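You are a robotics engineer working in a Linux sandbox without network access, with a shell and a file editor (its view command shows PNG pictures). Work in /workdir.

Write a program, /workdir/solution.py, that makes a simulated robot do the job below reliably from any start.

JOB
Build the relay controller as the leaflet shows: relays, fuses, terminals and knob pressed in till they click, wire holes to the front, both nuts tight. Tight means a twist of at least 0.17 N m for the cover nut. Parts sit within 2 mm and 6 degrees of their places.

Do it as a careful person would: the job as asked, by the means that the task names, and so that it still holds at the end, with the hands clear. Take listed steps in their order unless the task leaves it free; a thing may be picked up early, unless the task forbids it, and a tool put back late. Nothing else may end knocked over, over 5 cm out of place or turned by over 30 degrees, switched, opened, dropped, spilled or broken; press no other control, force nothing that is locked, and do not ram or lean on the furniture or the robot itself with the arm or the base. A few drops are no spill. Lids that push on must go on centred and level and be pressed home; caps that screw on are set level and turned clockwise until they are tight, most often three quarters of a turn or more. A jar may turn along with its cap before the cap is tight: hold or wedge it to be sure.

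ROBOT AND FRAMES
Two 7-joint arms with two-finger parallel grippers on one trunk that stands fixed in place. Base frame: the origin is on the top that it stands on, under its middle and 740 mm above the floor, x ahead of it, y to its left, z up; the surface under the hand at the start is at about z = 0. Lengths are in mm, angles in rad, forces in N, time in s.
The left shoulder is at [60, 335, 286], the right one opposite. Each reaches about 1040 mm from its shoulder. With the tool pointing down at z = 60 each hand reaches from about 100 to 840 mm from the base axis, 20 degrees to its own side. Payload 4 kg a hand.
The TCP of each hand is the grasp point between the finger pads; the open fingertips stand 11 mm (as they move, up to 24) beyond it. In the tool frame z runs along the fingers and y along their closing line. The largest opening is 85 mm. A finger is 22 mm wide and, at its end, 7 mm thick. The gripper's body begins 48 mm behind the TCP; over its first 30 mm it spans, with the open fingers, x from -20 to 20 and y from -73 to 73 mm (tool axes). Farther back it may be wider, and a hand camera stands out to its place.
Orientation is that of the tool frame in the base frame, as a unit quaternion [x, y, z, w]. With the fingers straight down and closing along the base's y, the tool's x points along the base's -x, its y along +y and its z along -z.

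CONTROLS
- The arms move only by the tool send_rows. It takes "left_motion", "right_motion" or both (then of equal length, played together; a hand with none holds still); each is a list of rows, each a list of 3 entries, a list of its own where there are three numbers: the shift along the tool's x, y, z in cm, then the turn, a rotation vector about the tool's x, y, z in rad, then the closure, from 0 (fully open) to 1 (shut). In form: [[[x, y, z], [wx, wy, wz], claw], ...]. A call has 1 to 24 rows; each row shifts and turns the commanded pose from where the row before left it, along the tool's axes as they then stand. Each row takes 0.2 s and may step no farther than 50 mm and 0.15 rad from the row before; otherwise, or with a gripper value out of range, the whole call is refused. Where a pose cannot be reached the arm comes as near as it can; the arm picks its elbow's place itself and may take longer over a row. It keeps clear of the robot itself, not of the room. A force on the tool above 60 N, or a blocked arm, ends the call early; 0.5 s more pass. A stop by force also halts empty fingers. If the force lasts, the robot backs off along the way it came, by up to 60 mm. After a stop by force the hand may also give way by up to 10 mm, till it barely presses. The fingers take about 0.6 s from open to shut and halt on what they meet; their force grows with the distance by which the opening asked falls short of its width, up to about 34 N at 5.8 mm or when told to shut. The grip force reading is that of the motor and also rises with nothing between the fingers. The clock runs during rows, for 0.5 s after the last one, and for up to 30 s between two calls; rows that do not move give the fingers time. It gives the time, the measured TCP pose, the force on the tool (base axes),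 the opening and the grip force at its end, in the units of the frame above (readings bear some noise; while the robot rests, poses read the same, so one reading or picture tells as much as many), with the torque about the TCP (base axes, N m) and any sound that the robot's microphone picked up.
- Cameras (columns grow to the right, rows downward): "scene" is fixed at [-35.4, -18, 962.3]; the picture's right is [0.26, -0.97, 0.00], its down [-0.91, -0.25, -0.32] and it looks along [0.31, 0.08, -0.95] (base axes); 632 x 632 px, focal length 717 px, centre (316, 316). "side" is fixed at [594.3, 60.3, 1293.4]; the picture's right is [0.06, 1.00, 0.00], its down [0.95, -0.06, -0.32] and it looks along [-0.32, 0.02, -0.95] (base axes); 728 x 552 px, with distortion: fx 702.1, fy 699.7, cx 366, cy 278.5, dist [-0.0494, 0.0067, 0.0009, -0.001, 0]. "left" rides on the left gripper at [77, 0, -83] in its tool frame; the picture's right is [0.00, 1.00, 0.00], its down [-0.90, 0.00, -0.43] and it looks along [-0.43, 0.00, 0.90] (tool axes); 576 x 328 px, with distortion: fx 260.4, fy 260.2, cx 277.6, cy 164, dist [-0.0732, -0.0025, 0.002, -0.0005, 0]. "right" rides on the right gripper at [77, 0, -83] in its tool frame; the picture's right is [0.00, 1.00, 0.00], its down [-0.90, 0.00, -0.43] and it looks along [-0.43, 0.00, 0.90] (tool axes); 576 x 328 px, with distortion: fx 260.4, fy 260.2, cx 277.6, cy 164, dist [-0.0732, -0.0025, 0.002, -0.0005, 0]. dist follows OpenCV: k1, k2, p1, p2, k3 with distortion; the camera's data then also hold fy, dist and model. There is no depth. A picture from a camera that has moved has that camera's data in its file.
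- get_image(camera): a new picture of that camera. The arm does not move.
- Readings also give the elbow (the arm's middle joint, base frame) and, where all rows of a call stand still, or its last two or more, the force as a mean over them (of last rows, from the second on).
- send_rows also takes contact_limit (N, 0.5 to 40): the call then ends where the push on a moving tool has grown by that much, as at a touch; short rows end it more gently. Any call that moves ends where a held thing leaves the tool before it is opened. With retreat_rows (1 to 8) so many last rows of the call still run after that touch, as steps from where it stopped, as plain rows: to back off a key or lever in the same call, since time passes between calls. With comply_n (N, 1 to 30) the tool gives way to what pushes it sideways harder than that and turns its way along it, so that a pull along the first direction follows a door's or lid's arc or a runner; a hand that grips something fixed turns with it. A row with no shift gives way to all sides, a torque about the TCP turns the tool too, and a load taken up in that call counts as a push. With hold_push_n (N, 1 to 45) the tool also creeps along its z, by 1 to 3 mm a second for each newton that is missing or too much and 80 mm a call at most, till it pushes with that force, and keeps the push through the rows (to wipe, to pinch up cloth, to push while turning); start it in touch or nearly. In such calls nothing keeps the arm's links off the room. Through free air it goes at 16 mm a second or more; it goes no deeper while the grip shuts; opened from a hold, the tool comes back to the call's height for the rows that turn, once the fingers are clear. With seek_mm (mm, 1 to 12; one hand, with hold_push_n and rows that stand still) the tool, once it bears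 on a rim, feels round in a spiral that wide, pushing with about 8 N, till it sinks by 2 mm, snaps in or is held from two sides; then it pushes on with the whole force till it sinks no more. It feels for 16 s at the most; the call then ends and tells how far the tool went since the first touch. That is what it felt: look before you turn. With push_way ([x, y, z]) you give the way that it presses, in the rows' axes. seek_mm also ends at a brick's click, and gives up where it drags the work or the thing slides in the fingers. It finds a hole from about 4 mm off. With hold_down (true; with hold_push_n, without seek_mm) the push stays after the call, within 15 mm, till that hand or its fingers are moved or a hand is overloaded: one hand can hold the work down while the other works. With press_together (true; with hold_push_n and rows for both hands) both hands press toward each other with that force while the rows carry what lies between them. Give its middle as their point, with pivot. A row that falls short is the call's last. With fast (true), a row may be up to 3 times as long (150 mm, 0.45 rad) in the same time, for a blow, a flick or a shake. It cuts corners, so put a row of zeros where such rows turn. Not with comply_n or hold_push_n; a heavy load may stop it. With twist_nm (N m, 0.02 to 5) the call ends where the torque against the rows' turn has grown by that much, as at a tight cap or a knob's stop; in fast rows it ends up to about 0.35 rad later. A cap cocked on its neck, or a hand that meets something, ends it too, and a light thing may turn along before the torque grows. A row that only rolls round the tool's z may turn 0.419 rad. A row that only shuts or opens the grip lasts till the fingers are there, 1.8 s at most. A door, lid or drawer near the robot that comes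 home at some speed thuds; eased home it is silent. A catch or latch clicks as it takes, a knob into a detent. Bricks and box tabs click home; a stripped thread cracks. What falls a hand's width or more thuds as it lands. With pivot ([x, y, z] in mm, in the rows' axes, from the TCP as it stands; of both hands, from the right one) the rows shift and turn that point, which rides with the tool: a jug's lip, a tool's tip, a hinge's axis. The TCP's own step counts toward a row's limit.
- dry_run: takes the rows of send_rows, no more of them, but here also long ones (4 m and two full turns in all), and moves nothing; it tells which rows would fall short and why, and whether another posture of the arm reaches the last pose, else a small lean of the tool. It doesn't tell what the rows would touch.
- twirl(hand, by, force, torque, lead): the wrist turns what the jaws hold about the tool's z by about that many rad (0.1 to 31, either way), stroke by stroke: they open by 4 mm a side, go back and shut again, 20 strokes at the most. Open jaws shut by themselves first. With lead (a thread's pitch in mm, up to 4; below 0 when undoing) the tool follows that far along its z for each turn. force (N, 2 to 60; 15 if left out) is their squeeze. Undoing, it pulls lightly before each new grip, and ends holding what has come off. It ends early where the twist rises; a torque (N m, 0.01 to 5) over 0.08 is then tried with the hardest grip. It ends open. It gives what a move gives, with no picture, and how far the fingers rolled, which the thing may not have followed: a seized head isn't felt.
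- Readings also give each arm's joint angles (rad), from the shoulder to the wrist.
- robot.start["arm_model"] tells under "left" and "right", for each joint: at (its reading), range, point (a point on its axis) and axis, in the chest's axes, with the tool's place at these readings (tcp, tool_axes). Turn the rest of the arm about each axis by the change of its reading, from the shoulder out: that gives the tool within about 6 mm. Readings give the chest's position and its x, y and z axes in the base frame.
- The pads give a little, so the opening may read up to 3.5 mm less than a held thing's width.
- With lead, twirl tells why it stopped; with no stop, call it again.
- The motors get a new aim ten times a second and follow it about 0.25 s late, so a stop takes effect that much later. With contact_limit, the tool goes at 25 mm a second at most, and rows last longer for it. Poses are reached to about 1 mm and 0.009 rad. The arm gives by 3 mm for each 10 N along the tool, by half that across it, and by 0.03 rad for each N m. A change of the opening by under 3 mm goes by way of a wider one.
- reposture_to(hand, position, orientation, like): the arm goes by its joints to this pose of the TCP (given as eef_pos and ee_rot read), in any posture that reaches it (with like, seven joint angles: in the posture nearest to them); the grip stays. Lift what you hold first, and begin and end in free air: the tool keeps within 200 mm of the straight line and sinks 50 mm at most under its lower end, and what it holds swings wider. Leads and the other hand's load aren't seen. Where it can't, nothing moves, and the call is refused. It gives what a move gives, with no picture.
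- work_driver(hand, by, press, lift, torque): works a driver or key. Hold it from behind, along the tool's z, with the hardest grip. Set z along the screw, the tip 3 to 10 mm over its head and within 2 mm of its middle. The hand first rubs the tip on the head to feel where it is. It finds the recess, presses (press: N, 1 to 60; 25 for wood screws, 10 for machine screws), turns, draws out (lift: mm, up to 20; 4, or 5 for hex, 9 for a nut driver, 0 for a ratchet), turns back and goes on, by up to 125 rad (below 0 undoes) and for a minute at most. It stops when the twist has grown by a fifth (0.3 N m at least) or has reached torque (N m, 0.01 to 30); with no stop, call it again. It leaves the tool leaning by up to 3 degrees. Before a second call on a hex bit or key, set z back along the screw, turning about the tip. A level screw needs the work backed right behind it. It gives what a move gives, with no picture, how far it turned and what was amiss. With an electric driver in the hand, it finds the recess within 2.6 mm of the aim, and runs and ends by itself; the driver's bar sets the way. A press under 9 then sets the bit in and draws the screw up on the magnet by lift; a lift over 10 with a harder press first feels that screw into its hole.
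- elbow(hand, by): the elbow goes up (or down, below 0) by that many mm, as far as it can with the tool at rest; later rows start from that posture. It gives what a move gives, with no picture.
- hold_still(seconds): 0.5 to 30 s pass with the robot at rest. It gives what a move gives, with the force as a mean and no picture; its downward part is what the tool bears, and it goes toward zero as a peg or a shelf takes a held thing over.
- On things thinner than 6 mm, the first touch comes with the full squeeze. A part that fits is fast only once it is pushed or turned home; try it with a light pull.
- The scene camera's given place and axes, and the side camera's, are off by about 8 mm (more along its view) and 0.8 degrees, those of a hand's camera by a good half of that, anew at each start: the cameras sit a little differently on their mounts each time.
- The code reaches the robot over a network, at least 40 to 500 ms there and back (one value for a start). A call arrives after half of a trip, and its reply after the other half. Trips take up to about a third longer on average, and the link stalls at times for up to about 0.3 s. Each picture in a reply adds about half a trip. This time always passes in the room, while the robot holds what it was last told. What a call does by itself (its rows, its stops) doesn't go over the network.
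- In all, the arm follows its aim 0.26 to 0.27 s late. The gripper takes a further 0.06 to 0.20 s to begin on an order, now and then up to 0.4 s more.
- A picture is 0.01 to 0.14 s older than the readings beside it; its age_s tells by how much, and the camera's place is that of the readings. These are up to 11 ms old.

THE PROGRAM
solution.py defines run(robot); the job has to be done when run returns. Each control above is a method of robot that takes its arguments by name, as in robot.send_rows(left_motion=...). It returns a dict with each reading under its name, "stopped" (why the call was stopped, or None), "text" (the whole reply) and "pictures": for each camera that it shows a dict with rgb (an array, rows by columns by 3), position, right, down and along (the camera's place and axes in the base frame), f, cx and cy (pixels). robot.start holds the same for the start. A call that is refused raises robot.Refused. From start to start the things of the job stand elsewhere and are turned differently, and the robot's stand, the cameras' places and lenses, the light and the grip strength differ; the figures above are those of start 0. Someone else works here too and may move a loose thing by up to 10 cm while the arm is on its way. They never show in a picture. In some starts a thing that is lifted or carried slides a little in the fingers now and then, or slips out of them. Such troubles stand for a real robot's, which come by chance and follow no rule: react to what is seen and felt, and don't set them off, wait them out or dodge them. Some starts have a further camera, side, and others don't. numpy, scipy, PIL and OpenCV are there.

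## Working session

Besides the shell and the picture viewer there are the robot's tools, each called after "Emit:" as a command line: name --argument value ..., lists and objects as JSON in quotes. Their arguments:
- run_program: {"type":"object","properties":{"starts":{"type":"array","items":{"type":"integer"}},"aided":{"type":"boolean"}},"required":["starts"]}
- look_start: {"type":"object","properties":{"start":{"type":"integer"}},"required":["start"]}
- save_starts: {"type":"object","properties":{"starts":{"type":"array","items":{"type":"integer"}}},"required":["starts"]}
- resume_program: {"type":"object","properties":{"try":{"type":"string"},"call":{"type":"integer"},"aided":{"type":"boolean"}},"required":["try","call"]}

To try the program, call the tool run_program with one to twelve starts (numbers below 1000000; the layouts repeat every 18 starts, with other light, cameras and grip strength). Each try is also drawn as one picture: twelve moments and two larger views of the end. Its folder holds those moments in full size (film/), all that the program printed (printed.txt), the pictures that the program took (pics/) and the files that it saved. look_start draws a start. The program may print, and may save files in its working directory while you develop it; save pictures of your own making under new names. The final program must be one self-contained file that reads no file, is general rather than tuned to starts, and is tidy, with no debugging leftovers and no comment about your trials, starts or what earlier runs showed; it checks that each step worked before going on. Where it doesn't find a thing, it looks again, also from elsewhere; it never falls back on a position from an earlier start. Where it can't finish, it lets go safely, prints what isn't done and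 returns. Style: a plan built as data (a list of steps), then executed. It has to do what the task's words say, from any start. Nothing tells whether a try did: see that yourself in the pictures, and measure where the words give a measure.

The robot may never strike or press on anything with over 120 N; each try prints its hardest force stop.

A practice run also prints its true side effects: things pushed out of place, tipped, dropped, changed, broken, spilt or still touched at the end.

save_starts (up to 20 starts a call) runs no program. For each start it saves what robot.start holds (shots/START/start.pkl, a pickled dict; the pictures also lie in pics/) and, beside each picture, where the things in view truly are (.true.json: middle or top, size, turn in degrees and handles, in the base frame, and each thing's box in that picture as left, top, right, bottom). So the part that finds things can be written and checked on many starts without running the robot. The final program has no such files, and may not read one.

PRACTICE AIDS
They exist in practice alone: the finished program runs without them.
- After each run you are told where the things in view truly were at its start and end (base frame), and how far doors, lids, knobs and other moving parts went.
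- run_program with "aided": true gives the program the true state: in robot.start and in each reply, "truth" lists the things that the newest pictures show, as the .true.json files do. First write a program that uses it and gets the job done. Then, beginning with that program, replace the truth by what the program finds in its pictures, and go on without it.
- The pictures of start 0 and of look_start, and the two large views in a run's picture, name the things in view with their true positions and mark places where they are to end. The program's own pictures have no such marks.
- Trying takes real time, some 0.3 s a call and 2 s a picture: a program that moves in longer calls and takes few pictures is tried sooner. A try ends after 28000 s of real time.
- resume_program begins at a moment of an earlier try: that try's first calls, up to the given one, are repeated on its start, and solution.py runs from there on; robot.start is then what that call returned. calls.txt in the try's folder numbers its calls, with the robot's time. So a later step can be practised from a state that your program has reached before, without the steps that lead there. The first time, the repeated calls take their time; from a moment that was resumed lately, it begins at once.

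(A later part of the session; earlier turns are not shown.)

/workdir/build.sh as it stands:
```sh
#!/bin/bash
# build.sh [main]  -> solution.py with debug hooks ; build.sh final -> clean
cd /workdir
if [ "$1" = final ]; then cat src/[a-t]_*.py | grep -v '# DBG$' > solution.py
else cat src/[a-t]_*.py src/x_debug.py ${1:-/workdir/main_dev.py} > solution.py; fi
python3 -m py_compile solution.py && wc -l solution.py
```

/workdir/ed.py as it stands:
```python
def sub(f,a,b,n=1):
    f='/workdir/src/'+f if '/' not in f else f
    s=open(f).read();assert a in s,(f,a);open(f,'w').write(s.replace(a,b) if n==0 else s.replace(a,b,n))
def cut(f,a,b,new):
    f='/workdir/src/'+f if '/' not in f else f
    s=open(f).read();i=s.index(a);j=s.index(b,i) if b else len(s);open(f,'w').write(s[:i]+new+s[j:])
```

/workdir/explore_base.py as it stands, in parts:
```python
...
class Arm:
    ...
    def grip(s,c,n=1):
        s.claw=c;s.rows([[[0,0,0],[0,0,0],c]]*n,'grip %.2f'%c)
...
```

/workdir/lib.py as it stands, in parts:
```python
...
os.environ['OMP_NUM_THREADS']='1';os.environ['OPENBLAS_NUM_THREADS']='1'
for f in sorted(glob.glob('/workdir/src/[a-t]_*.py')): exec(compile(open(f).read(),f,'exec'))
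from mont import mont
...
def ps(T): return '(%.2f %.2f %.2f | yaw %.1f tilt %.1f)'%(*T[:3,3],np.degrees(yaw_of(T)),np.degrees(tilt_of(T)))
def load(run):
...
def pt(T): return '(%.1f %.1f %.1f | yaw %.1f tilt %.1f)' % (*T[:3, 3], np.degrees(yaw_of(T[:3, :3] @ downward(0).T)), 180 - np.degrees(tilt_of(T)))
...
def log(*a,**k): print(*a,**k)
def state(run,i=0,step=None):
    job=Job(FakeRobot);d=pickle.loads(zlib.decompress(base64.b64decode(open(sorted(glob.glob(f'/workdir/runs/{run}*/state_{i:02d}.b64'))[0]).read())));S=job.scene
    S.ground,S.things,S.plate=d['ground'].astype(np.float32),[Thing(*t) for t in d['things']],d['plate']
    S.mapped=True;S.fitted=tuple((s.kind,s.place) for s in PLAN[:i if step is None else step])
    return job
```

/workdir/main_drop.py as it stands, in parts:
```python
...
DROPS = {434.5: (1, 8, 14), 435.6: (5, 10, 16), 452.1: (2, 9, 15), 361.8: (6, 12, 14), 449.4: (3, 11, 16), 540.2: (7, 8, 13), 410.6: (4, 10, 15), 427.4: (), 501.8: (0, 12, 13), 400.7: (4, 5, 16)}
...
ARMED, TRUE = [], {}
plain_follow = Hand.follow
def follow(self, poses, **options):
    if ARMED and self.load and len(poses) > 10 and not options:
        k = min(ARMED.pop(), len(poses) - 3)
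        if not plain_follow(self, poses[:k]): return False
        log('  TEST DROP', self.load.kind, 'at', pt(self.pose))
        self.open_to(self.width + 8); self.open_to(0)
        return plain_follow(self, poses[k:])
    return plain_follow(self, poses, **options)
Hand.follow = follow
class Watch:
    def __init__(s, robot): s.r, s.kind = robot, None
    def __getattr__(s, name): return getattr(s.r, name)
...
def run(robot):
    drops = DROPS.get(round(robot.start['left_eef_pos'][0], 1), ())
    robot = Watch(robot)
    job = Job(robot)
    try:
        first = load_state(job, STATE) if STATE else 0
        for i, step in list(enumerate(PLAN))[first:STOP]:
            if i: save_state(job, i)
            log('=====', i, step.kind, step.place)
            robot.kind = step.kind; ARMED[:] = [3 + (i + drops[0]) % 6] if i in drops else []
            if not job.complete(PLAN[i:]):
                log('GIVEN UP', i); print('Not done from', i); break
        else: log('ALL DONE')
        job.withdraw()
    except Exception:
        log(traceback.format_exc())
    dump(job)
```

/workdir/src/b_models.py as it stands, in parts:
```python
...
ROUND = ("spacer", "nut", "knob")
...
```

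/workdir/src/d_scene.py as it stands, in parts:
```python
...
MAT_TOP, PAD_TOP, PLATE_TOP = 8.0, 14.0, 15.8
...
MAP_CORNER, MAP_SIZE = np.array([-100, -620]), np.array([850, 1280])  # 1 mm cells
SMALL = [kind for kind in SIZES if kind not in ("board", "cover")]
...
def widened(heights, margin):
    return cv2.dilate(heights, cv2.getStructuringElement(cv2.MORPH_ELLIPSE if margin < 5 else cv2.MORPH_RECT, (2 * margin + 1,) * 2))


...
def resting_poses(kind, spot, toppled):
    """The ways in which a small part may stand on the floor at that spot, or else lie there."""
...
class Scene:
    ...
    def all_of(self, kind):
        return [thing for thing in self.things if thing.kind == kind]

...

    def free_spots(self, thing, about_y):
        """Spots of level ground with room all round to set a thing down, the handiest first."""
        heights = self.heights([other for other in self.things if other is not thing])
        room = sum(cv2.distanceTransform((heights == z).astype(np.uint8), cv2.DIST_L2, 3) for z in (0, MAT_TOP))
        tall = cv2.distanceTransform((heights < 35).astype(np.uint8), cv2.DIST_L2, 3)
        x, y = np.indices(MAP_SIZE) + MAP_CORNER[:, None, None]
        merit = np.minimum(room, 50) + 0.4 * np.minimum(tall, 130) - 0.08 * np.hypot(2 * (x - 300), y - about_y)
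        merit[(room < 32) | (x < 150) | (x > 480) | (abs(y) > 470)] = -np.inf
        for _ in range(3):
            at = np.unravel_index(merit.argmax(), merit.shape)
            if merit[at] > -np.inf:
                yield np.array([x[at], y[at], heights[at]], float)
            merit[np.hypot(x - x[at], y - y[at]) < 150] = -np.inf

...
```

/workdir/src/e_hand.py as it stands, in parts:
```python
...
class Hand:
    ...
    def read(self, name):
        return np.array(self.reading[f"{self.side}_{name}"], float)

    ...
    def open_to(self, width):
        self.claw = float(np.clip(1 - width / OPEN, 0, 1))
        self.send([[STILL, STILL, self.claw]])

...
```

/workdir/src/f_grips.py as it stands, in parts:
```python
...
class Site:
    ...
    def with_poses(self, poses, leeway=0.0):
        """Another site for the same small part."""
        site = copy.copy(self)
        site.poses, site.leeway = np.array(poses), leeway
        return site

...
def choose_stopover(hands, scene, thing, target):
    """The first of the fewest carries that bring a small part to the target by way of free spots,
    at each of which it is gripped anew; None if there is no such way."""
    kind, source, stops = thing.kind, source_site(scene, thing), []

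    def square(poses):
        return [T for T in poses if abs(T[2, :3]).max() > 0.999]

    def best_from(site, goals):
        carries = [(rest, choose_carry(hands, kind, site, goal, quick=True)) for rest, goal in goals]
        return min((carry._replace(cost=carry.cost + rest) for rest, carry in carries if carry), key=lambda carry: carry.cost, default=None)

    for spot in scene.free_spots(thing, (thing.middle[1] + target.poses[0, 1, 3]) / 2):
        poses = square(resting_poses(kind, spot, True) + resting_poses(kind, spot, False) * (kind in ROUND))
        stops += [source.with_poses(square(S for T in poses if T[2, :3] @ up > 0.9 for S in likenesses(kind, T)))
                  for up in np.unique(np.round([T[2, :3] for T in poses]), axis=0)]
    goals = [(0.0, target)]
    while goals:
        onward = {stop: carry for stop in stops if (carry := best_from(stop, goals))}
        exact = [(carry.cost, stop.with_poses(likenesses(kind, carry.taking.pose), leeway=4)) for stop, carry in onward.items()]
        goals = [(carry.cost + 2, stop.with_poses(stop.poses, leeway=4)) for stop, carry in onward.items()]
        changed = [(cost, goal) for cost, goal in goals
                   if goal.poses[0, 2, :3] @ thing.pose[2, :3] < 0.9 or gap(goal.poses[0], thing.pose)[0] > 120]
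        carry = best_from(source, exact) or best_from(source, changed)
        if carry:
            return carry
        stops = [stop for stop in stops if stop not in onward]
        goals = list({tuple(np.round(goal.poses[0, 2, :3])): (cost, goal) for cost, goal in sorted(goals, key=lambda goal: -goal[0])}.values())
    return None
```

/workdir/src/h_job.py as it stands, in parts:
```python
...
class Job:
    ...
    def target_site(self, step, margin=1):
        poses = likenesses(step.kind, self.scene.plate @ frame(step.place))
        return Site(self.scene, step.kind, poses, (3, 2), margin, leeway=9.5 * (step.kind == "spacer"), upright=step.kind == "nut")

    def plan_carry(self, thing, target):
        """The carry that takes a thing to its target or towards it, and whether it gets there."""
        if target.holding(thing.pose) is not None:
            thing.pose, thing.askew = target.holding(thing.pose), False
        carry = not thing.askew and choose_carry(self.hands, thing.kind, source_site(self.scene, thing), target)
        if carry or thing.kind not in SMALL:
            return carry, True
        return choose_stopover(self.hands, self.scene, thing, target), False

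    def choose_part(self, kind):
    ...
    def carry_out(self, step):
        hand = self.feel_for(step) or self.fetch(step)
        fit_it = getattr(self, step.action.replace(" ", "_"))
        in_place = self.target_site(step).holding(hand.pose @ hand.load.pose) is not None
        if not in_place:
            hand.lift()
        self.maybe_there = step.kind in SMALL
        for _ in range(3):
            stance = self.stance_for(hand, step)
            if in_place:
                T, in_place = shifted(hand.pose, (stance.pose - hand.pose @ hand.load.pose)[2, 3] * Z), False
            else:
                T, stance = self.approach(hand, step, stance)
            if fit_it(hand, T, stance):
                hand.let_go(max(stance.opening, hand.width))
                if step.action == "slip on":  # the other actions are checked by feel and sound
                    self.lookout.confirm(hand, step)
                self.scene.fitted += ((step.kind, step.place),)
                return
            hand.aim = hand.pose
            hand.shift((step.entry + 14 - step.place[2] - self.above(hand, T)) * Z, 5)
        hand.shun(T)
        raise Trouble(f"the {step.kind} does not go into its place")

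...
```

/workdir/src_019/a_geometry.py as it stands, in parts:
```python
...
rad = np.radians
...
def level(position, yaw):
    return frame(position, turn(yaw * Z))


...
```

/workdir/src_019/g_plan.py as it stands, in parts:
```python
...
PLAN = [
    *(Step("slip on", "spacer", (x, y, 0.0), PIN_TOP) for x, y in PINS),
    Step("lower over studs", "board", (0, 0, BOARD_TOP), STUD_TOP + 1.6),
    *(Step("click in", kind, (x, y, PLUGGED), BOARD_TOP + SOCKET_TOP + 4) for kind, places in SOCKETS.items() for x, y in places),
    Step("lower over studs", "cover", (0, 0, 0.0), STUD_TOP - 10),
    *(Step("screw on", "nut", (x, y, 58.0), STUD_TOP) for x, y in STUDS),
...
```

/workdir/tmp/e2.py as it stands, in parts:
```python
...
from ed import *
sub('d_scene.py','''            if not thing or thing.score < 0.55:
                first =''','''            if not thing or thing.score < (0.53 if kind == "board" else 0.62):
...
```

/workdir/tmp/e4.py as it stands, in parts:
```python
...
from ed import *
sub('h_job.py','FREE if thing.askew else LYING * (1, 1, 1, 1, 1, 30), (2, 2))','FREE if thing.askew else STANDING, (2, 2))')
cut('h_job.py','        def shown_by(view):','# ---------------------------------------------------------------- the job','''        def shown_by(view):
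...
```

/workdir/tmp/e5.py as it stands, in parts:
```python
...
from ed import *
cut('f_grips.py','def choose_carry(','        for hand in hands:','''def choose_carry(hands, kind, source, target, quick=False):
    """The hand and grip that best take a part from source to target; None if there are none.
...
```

```bash
cd /workdir && cat > tmp/e6.py <<'EOF'
import sys; sys.path.insert(0,'/workdir')
from ed import *
cut('d_scene.py','    def free_spots(','        for _ in range(3):','''    def free_spots(self, thing, about_y):
        """Spots with room all round to set a thing down, the handiest first. A large one may lie across the mat's edge."""
        heights = self.heights([other for other in self.things if other is not thing])
        small = thing.kind in SMALL
        radius, grounds = (32, (heights == 0, heights == MAT_TOP)) if small else (98, (heights <= MAT_TOP,))
        room = sum(cv2.distanceTransform(ground.astype(np.uint8), cv2.DIST_L2, 3) for ground in grounds)
        tall = cv2.distanceTransform((heights < 35).astype(np.uint8), cv2.DIST_L2, 3)
        x, y = np.indices(MAP_SIZE) + MAP_CORNER[:, None, None]
        merit = np.minimum(room, radius + 18) + 0.4 * np.minimum(tall, 130) - 0.08 * np.hypot(2 * (x - 300), y - about_y)
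        merit[(room < radius) | (x < 150) | (x > 480) | (abs(y) > 470)] = -np.inf
        heights = heights if small else widened(heights, 45)
''')
sub('f_grips.py','''        poses = square(resting_poses(kind, spot, True) + resting_poses(kind, spot, False) * (kind in ROUND))
''','''        if kind not in SMALL:
            stops.append(source.with_poses([level(spot + Z, yaw) for yaw in rad(np.arange(0, 360, 15))]))
            continue
        poses = square(resting_poses(kind, spot, True) + resting_poses(kind, spot, False) * (kind in ROUND))
''')
sub('f_grips.py','bring a small part to the target','bring a part to the target')
sub('f_grips.py','"""Another site for the same small part."""','"""Another site for the same part."""')
sub('h_job.py','''        if carry or thing.kind not in SMALL:
            return carry, True
        return choose_stopover(self.hands, self.scene, thing, target), False
''','''        return (carry, True) if carry else (choose_stopover(self.hands, self.scene, thing, target), False)
''')
EOF
python3 tmp/e6.py; cat > tmp/b.py <<'EOF'
from lib import *
from multiprocessing import Pool
def f(run):
    o=run
    for k,kind in ((4,'board'),(13,'cover')):
        try: job=state(run,k)
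        except Exception as e: continue
        S=job.scene;th=S.all_of(kind)[0];o+='\n  '+kind+' '+ps(th.pose)+' spots %s'%[s.round().tolist() for s in S.free_spots(th,150)];t=time.time()
        tg=job.target_site(PLAN[k])
        c=choose_stopover(job.hands,S,th,tg)
        if not c: o+=' NONE';continue
        o+='\n     %.2f %s %s w%.0f g%.2f a%.2f b%.2f %.0fs'%(c.cost,c.hand.side[0],pt(c.grip.pose),c.grip.width,c.grip.cost,c.taking.cost,c.leaving.cost,time.time()-t)
        th.pose=c.leaving.pose;c,d=job.plan_carry(th,tg);o+=' -> %s then %s'%(ps(th.pose),c and '%.2f %s'%(c.cost,d))
    print(o,flush=True)
if __name__=='__main__':
    Pool(2).map(f,[os.path.basename(r) for r in sorted(glob.glob('runs/016_*'))],1)
EOF
python3 tmp/b.py
```

```text
016_start55
  board (228.89 285.66 16.72 | yaw -173.9 tilt 15.9) spots [[240.0, 443.0, 8.0], [300.0, -361.0, 0.0], [150.0, -126.0, 0.0]]
     12.22 l (-43.9 -26.0 26.7 | yaw 0.0 tilt 39.0) w33 g3.86 a1.06 b4.11 12s -> (300.00 -361.00 1.00 | yaw -60.0 tilt 0.0) then 2.96 True
  cover (406.92 315.95 7.38 | yaw -1.6 tilt 0.0) spots [[331.0, 449.0, 8.0], [461.0, 374.0, 8.0], [300.0, -361.0, 0.0]]
     3.44 l (-0.0 -0.0 60.3 | yaw 90.0 tilt 0.0) w45 g0.08 a0.33 b0.75 5s -> (300.00 456.00 1.00 | yaw 0.0 tilt 0.0) then 2.12 True
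016_start54
  board (222.93 266.89 15.12 | yaw 149.5 tilt 10.4) spots [[244.0, 447.0, 8.0], [300.0, -360.0, 0.0], [150.0, -127.0, 0.0]]
     9.61 r (-35.0 34.4 29.2 | yaw 90.0 tilt 10.0) w19 g2.63 a2.07 b1.05 13s -> (150.00 -127.00 1.00 | yaw -30.0 tilt 0.0) then 1.99 True
  cover (396.25 285.96 8.33 | yaw -0.2 tilt 0.0) spots [[332.0, 451.0, 8.0], [463.0, 377.0, 8.0], [300.0, -360.0, 0.0]]
     2.52 l (-0.0 -0.0 60.3 | yaw 90.0 tilt 0.0) w45 g0.08 a0.35 b0.26 5s -> (423.00 372.00 9.00 | yaw -15.0 tilt 0.0) then 1.66 True
016_start58
  board (237.00 335.93 17.58 | yaw 12.3 tilt 5.6) spots [[211.0, 470.0, 0.0], [300.0, -361.0, 0.0], [450.0, -356.0, 0.0]]
     8.54 l (36.0 6.8 28.5 | yaw 90.0 tilt 32.0) w14 g3.53 a1.58 b1.77 7s -> (450.00 -356.00 1.00 | yaw 0.0 tilt 0.0) then 1.67 True
  cover (401.31 378.05 8.08 | yaw -146.5 tilt 0.0) spots [[268.0, 446.0, 8.0], [416.0, 420.0, 8.0], [300.0, -361.0, 0.0]]
     2.75 l (0.0 0.0 60.3 | yaw -90.0 tilt 0.0) w45 g0.08 a0.42 b0.45 4s -> (425.00 438.00 9.00 | yaw -30.0 tilt 0.0) then 1.67 True
016_start57
  board (231.92 369.79 14.51 | yaw -54.1 tilt 5.8) spots [[259.0, 454.0, 8.0], [300.0, -361.0, 0.0], [150.0, -128.0, 0.0]]
     8.29 l (36.0 -23.2 28.5 | yaw -90.0 tilt 32.0) w14 g3.79 a0.92 b1.08 10s -> (150.00 174.00 1.00 | yaw -75.0 tilt 0.0) then 2.80 True
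  cover (410.82 355.14 8.67 | yaw -24.3 tilt 0.0) spots [[331.0, 451.0, 8.0], [476.0, 412.0, 8.0], [300.0, -361.0, 0.0]]
     3.52 l (-0.0 -0.0 60.3 | yaw 90.0 tilt 0.0) w45 g0.08 a0.35 b0.81 7s -> (300.00 458.00 1.00 | yaw 0.0 tilt 0.0) then 2.12 True
016_start59
  board (212.54 361.79 12.89 | yaw 0.9 tilt 13.7) spots [[286.0, 458.0, 0.0], [300.0, -361.0, 0.0], [150.0, -127.0, 0.0]]
     11.07 l (36.0 13.4 27.8 | yaw -90.0 tilt 45.0) w14 g4.11 a1.83 b1.77 11s -> (286.00 458.00 1.00 | yaw 60.0 tilt 0.0) then 2.62 True
016_start65
  board (216.80 344.88 14.08 | yaw 154.7 tilt 11.9) spots [[244.0, 448.0, 8.0], [300.0, -360.0, 0.0], [150.0, -127.0, 0.0]]
     8.90 l (-47.5 26.0 26.3 | yaw 0.0 tilt 39.0) w33 g3.79 a1.05 b0.71 8s -> (480.00 470.00 1.00 | yaw -90.0 tilt 0.0) then 2.28 True
016_start66
  board (171.16 174.30 5.85 | yaw 117.3 tilt 3.3) spots [[270.0, 413.0, 0.0], [420.0, 420.0, 0.0], [150.0, 76.0, 0.0]]
     8.34 r (-0.0 43.5 29.2 | yaw -90.0 tilt 20.0) w21 g3.35 a1.68 b1.22 7s -> (300.00 -460.00 1.00 | yaw 0.0 tilt 0.0) then 2.10 True
  cover (368.42 215.81 7.53 | yaw 162.9 tilt 0.0) spots [[322.0, 351.0, 8.0], [228.0, 468.0, 0.0], [471.0, 330.0, 8.0]]
     2.59 l (0.0 0.0 60.3 | yaw -90.0 tilt 0.0) w45 g0.08 a0.45 b0.43 5s -> (479.00 334.00 9.00 | yaw 0.0 tilt 0.0) then 1.47 True
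016_start68
016_start67
  board (198.98 480.52 13.34 | yaw -154.4 tilt 7.3) spots [[298.0, -260.0, 0.0], [447.0, -236.0, 0.0], [392.0, -377.0, 0.0]]
     7.14 l (-42.0 26.0 23.4 | yaw 0.0 tilt 0.0) w33 g2.07 a1.57 b1.46 8s -> (447.00 -236.00 1.00 | yaw 0.0 tilt 0.0) then 2.04 True
  cover (346.39 385.08 8.23 | yaw -0.2 tilt 0.0) spots [[333.0, 433.0, 8.0], [298.0, -260.0, 0.0], [447.0, -236.0, 0.0]]
     4.79 l (-0.0 -0.0 60.3 | yaw 90.0 tilt 0.0) w45 g0.08 a0.58 b1.04 5s -> (298.00 -260.00 1.00 | yaw 0.0 tilt 0.0) then 2.89 True
016_start69
  board (248.58 189.73 17.12 | yaw 37.0 tilt 0.6) spots [[196.0, 147.0, 8.0], [273.0, 371.0, 0.0], [420.0, 401.0, 0.0]]
     4.29 r (0.0 -9.0 28.2 | yaw -90.0 tilt 0.0) w21 g0.99 a0.83 b0.69 8s -> (196.00 146.00 9.00 | yaw -15.0 tilt 0.0) then 1.79 True
  cover (396.36 185.31 7.36 | yaw -0.3 tilt 0.0) spots [[300.0, 356.0, 0.0], [196.0, 147.0, 8.0], [412.0, 168.0, 8.0]]
     3.22 l (-0.0 -0.0 60.3 | yaw 90.0 tilt 0.0) w45 g0.08 a0.23 b0.66 5s -> (331.00 349.00 9.00 | yaw 0.0 tilt 0.0) then 2.09 True
016_start70
  board (230.61 374.82 16.45 | yaw -46.7 tilt 10.2) spots [[219.0, 470.0, 8.0], [150.0, 143.0, 0.0], [300.0, -311.0, 0.0]]
     10.29 r (-27.2 26.0 26.0 | yaw 180.0 tilt 20.0) w33 g2.57 a3.65 b1.18 8s -> (300.00 -311.00 1.00 | yaw 45.0 tilt 0.0) then 3.20 True
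  cover (405.72 376.33 9.55 | yaw -174.6 tilt 0.0) spots [[300.0, 421.0, 8.0], [447.0, 452.0, 8.0], [150.0, 143.0, 0.0]]
     2.83 l (0.0 4.0 60.3 | yaw -90.0 tilt 0.0) w45 g0.24 a0.31 b0.38 6s -> (447.00 452.00 9.00 | yaw -30.0 tilt 0.0) then 1.73 True
016_start71
  board (234.93 216.46 17.83 | yaw -142.0 tilt 0.3) spots [[279.0, 373.0, 0.0], [150.0, 151.0, 0.0], [426.0, 403.0, 0.0]]
     6.22 r (0.0 -9.0 28.2 | yaw -90.0 tilt 0.0) w21 g0.99 a2.27 b1.12 8s -> (150.00 151.00 1.00 | yaw -15.0 tilt 0.0) then 2.02 True
  cover (395.65 184.91 7.72 | yaw 0.1 tilt 0.0) spots [[282.0, 352.0, 8.0], [150.0, 151.0, 0.0], [432.0, 343.0, 8.0]]
     2.46 l (-0.0 -0.0 60.3 | yaw 90.0 tilt 0.0) w45 g0.08 a0.23 b0.29 5s -> (410.00 297.00 9.00 | yaw 0.0 tilt 0.0) then 1.70 True
```

```bash
cd /workdir && python3 - <<'EOF'
s=open('main_drop.py').read()
a=s.index('DROPS =');b=s.index('NAMES =')
s=s[:a]+'NDROPS = 5\n'+s[b:]
a=s.index('def follow');b=s.index('Hand.follow = follow')
s=s[:a]+'''def follow(self, poses, **options):
    if ARMED and self.load:
        k = ARMED[0]; ARMED[0] -= len(poses)
        if k < len(poses):
            ARMED.clear()
            if k and not plain_follow(self, poses[:k], **options): return False
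            log('  TEST DROP', self.load.kind, 'at', pt(self.pose))
            self.open_to(self.width + 8); self.open_to(0)
            return False
    return plain_follow(self, poses, **options)
'''+s[b:]
s=s.replace("drops = DROPS.get(round(robot.start['left_eef_pos'][0], 1), ())","rng = np.random.default_rng(int(robot.start['left_eef_pos'][0] * 10)); drops = dict(zip(rng.permutation(17)[:NDROPS].tolist(), rng.integers(2, 26, NDROPS).tolist())); log('DROPS', drops)")
s=s.replace("[3 + (i + drops[0]) % 6] if","[drops[i]] if")
s=s.replace("log('GIVEN UP', i); print('Not done from', i); break\n        else: log('ALL DONE')","log('GIVEN UP', i); print('Not done', i)\n                if i < 5 or i == 13: break\n        else: log('REACHED END')")
open('main_drop.py','w').write(s)
EOF
timeout 560 python3 t3.py 2>&1 | cut -c1-200
```

```text
nut up[-0.  0. -1.] at [388. 252.   8.] | l c14.0 w24 tilt 45>45 up[1 0 0] | l c4.8 w24 tilt 58>32 up[0 0 1] | l c0.5 w24 tilt 0>0 14s
green terminal up[0. 1. 0.] at [348. 177.   8.] | l c6.9 w14 tilt 0>0 up[0 1 0] | r c3.7 w14 tilt 58>32 31s
nut up[-0.  0. -1.] at [ 401. -306.    0.] | r c14.9 w24 tilt 45>45 up[-1  0  0] | r c8.1 w14 tilt 45>15 up[1 0 0] | r c4.6 w24 tilt 58>32 up[0 0 1] | l c0.7 w24 tilt 0>0 18s
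nut up[-1.  0.  0.] at [241. 105.   8.] | l c8.8 w14 tilt 15>15 up[1 0 0] | l c5.4 w24 tilt 58>32 up[0 0 1] | l c1.1 w24 tilt 0>0 7s
nut up[-1.  0.  0.] at [ 180. -242.    0.] | r c5.4 w24 tilt 58>32 up[0 0 1] | l c0.7 w24 tilt 0>0 3s
nut up[-0.7  0.   0.7] at [179. 298.   0.] | l c2.7 w24 tilt 45>0 0s
nut up[-0.7  0.   0.7] at [425. 163.   8.] | l c3.1 w24 tilt 25>20 up[0 0 1] | l c1.1 w24 tilt 0>0 2s

green terminal up[ 0. -1.  0.] at [ 358. -116.   14.] | l c15.0 w14 tilt 45>45 up[ 0  0 -1] | l c11.3 w28 tilt 0>0 up[ 0  0 -1] | r c7.1 w14 tilt 45>45 up[0 1 0] | r c3.2 w14 tilt 58>32 51s
supply terminal up[0. 1. 0.] at [248. 313.   8.] | r c21.9 w14 tilt 0>0 up[0 1 0] | l c15.0 w14 tilt 45>45 up[ 0  0 -1] | l c12.6 w16 tilt 0>0 up[ 0  0 -1] | r c9.8 w14 tilt 45>45 up[ 0 -1  0] | l c6.
supply terminal up[ 0. -1.  0.] at [ 436. -348.    0.] | l c5.3 w14 tilt 51>39 1s
supply terminal up[1. 0. 0.] at [ 443. -305.    0.] | r c9.4 w16 tilt 15>15 up[1 0 0] | l c6.2 w16 tilt 51>39 20s
green terminal up[1. 0. 0.] at [247. 259.   8.] | l c19.4 w28 tilt 15>15 up[1 0 0] | r c13.3 w28 tilt 45>45 up[ 0  0 -1] | r c8.5 w14 tilt 45>45 up[0 1 0] | r c7.9 w14 tilt 45>45 up[0 1 0] | r c5.7 w1
green terminal up[-1.  0.  0.] at [430. 193.   8.] | l c9.8 w28 tilt 15>15 up[-1  0  0] | l c4.7 w28 tilt 58>32 22s
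supply terminal up[-1.  0.  0.] at [ 297. -196.   14.] | l c16.3 w16 tilt 45>45 up[ 0  0 -1] | l c9.4 w14 tilt 45>45 up[ 0 -1  0] | r c9.1 w14 tilt 45>45 57s
green terminal up[-0.  0. -1.] at [348. -89.  14.] | r c8.0 w14 tilt 45>45 up[0 1 0] | r c3.2 w14 tilt 58>32 20s

blue fuse up[-0.  0. -1.] at [269. 202.   8.] | l c11.8 w9 tilt 20>20 up[ 0  0 -1] | l c10.9 w20 tilt 45>45 up[-1  0  0] | l c5.3 w20 tilt 51>39 38s
blue fuse up[-1.  0.  0.] at [ 258. -338.    0.] | r c5.3 w20 tilt 58>32 1s
supply terminal up[-0.  0. -1.] at [416. 113.   8.] | r c9.7 w14 tilt 45>45 up[ 0 -1  0] | l c6.5 w14 tilt 0>0 up[ 0 -1  0] | l c3.8 w14 tilt 51>39 53s

blue fuse up[ 0. -1.  0.] at [186. 319.   0.] | l c8.0 w9 tilt 45>45 up[ 0 -1  0] | l c3.8 w9 tilt 45>45 15s
```

```bash
cd /workdir && ./build.sh /workdir/main_drop.py && rm -rf src_020 && cp -r src src_020 && python3 -m pyflakes solution.py 2>/dev/null | head
```

```text
2181 solution.py
```

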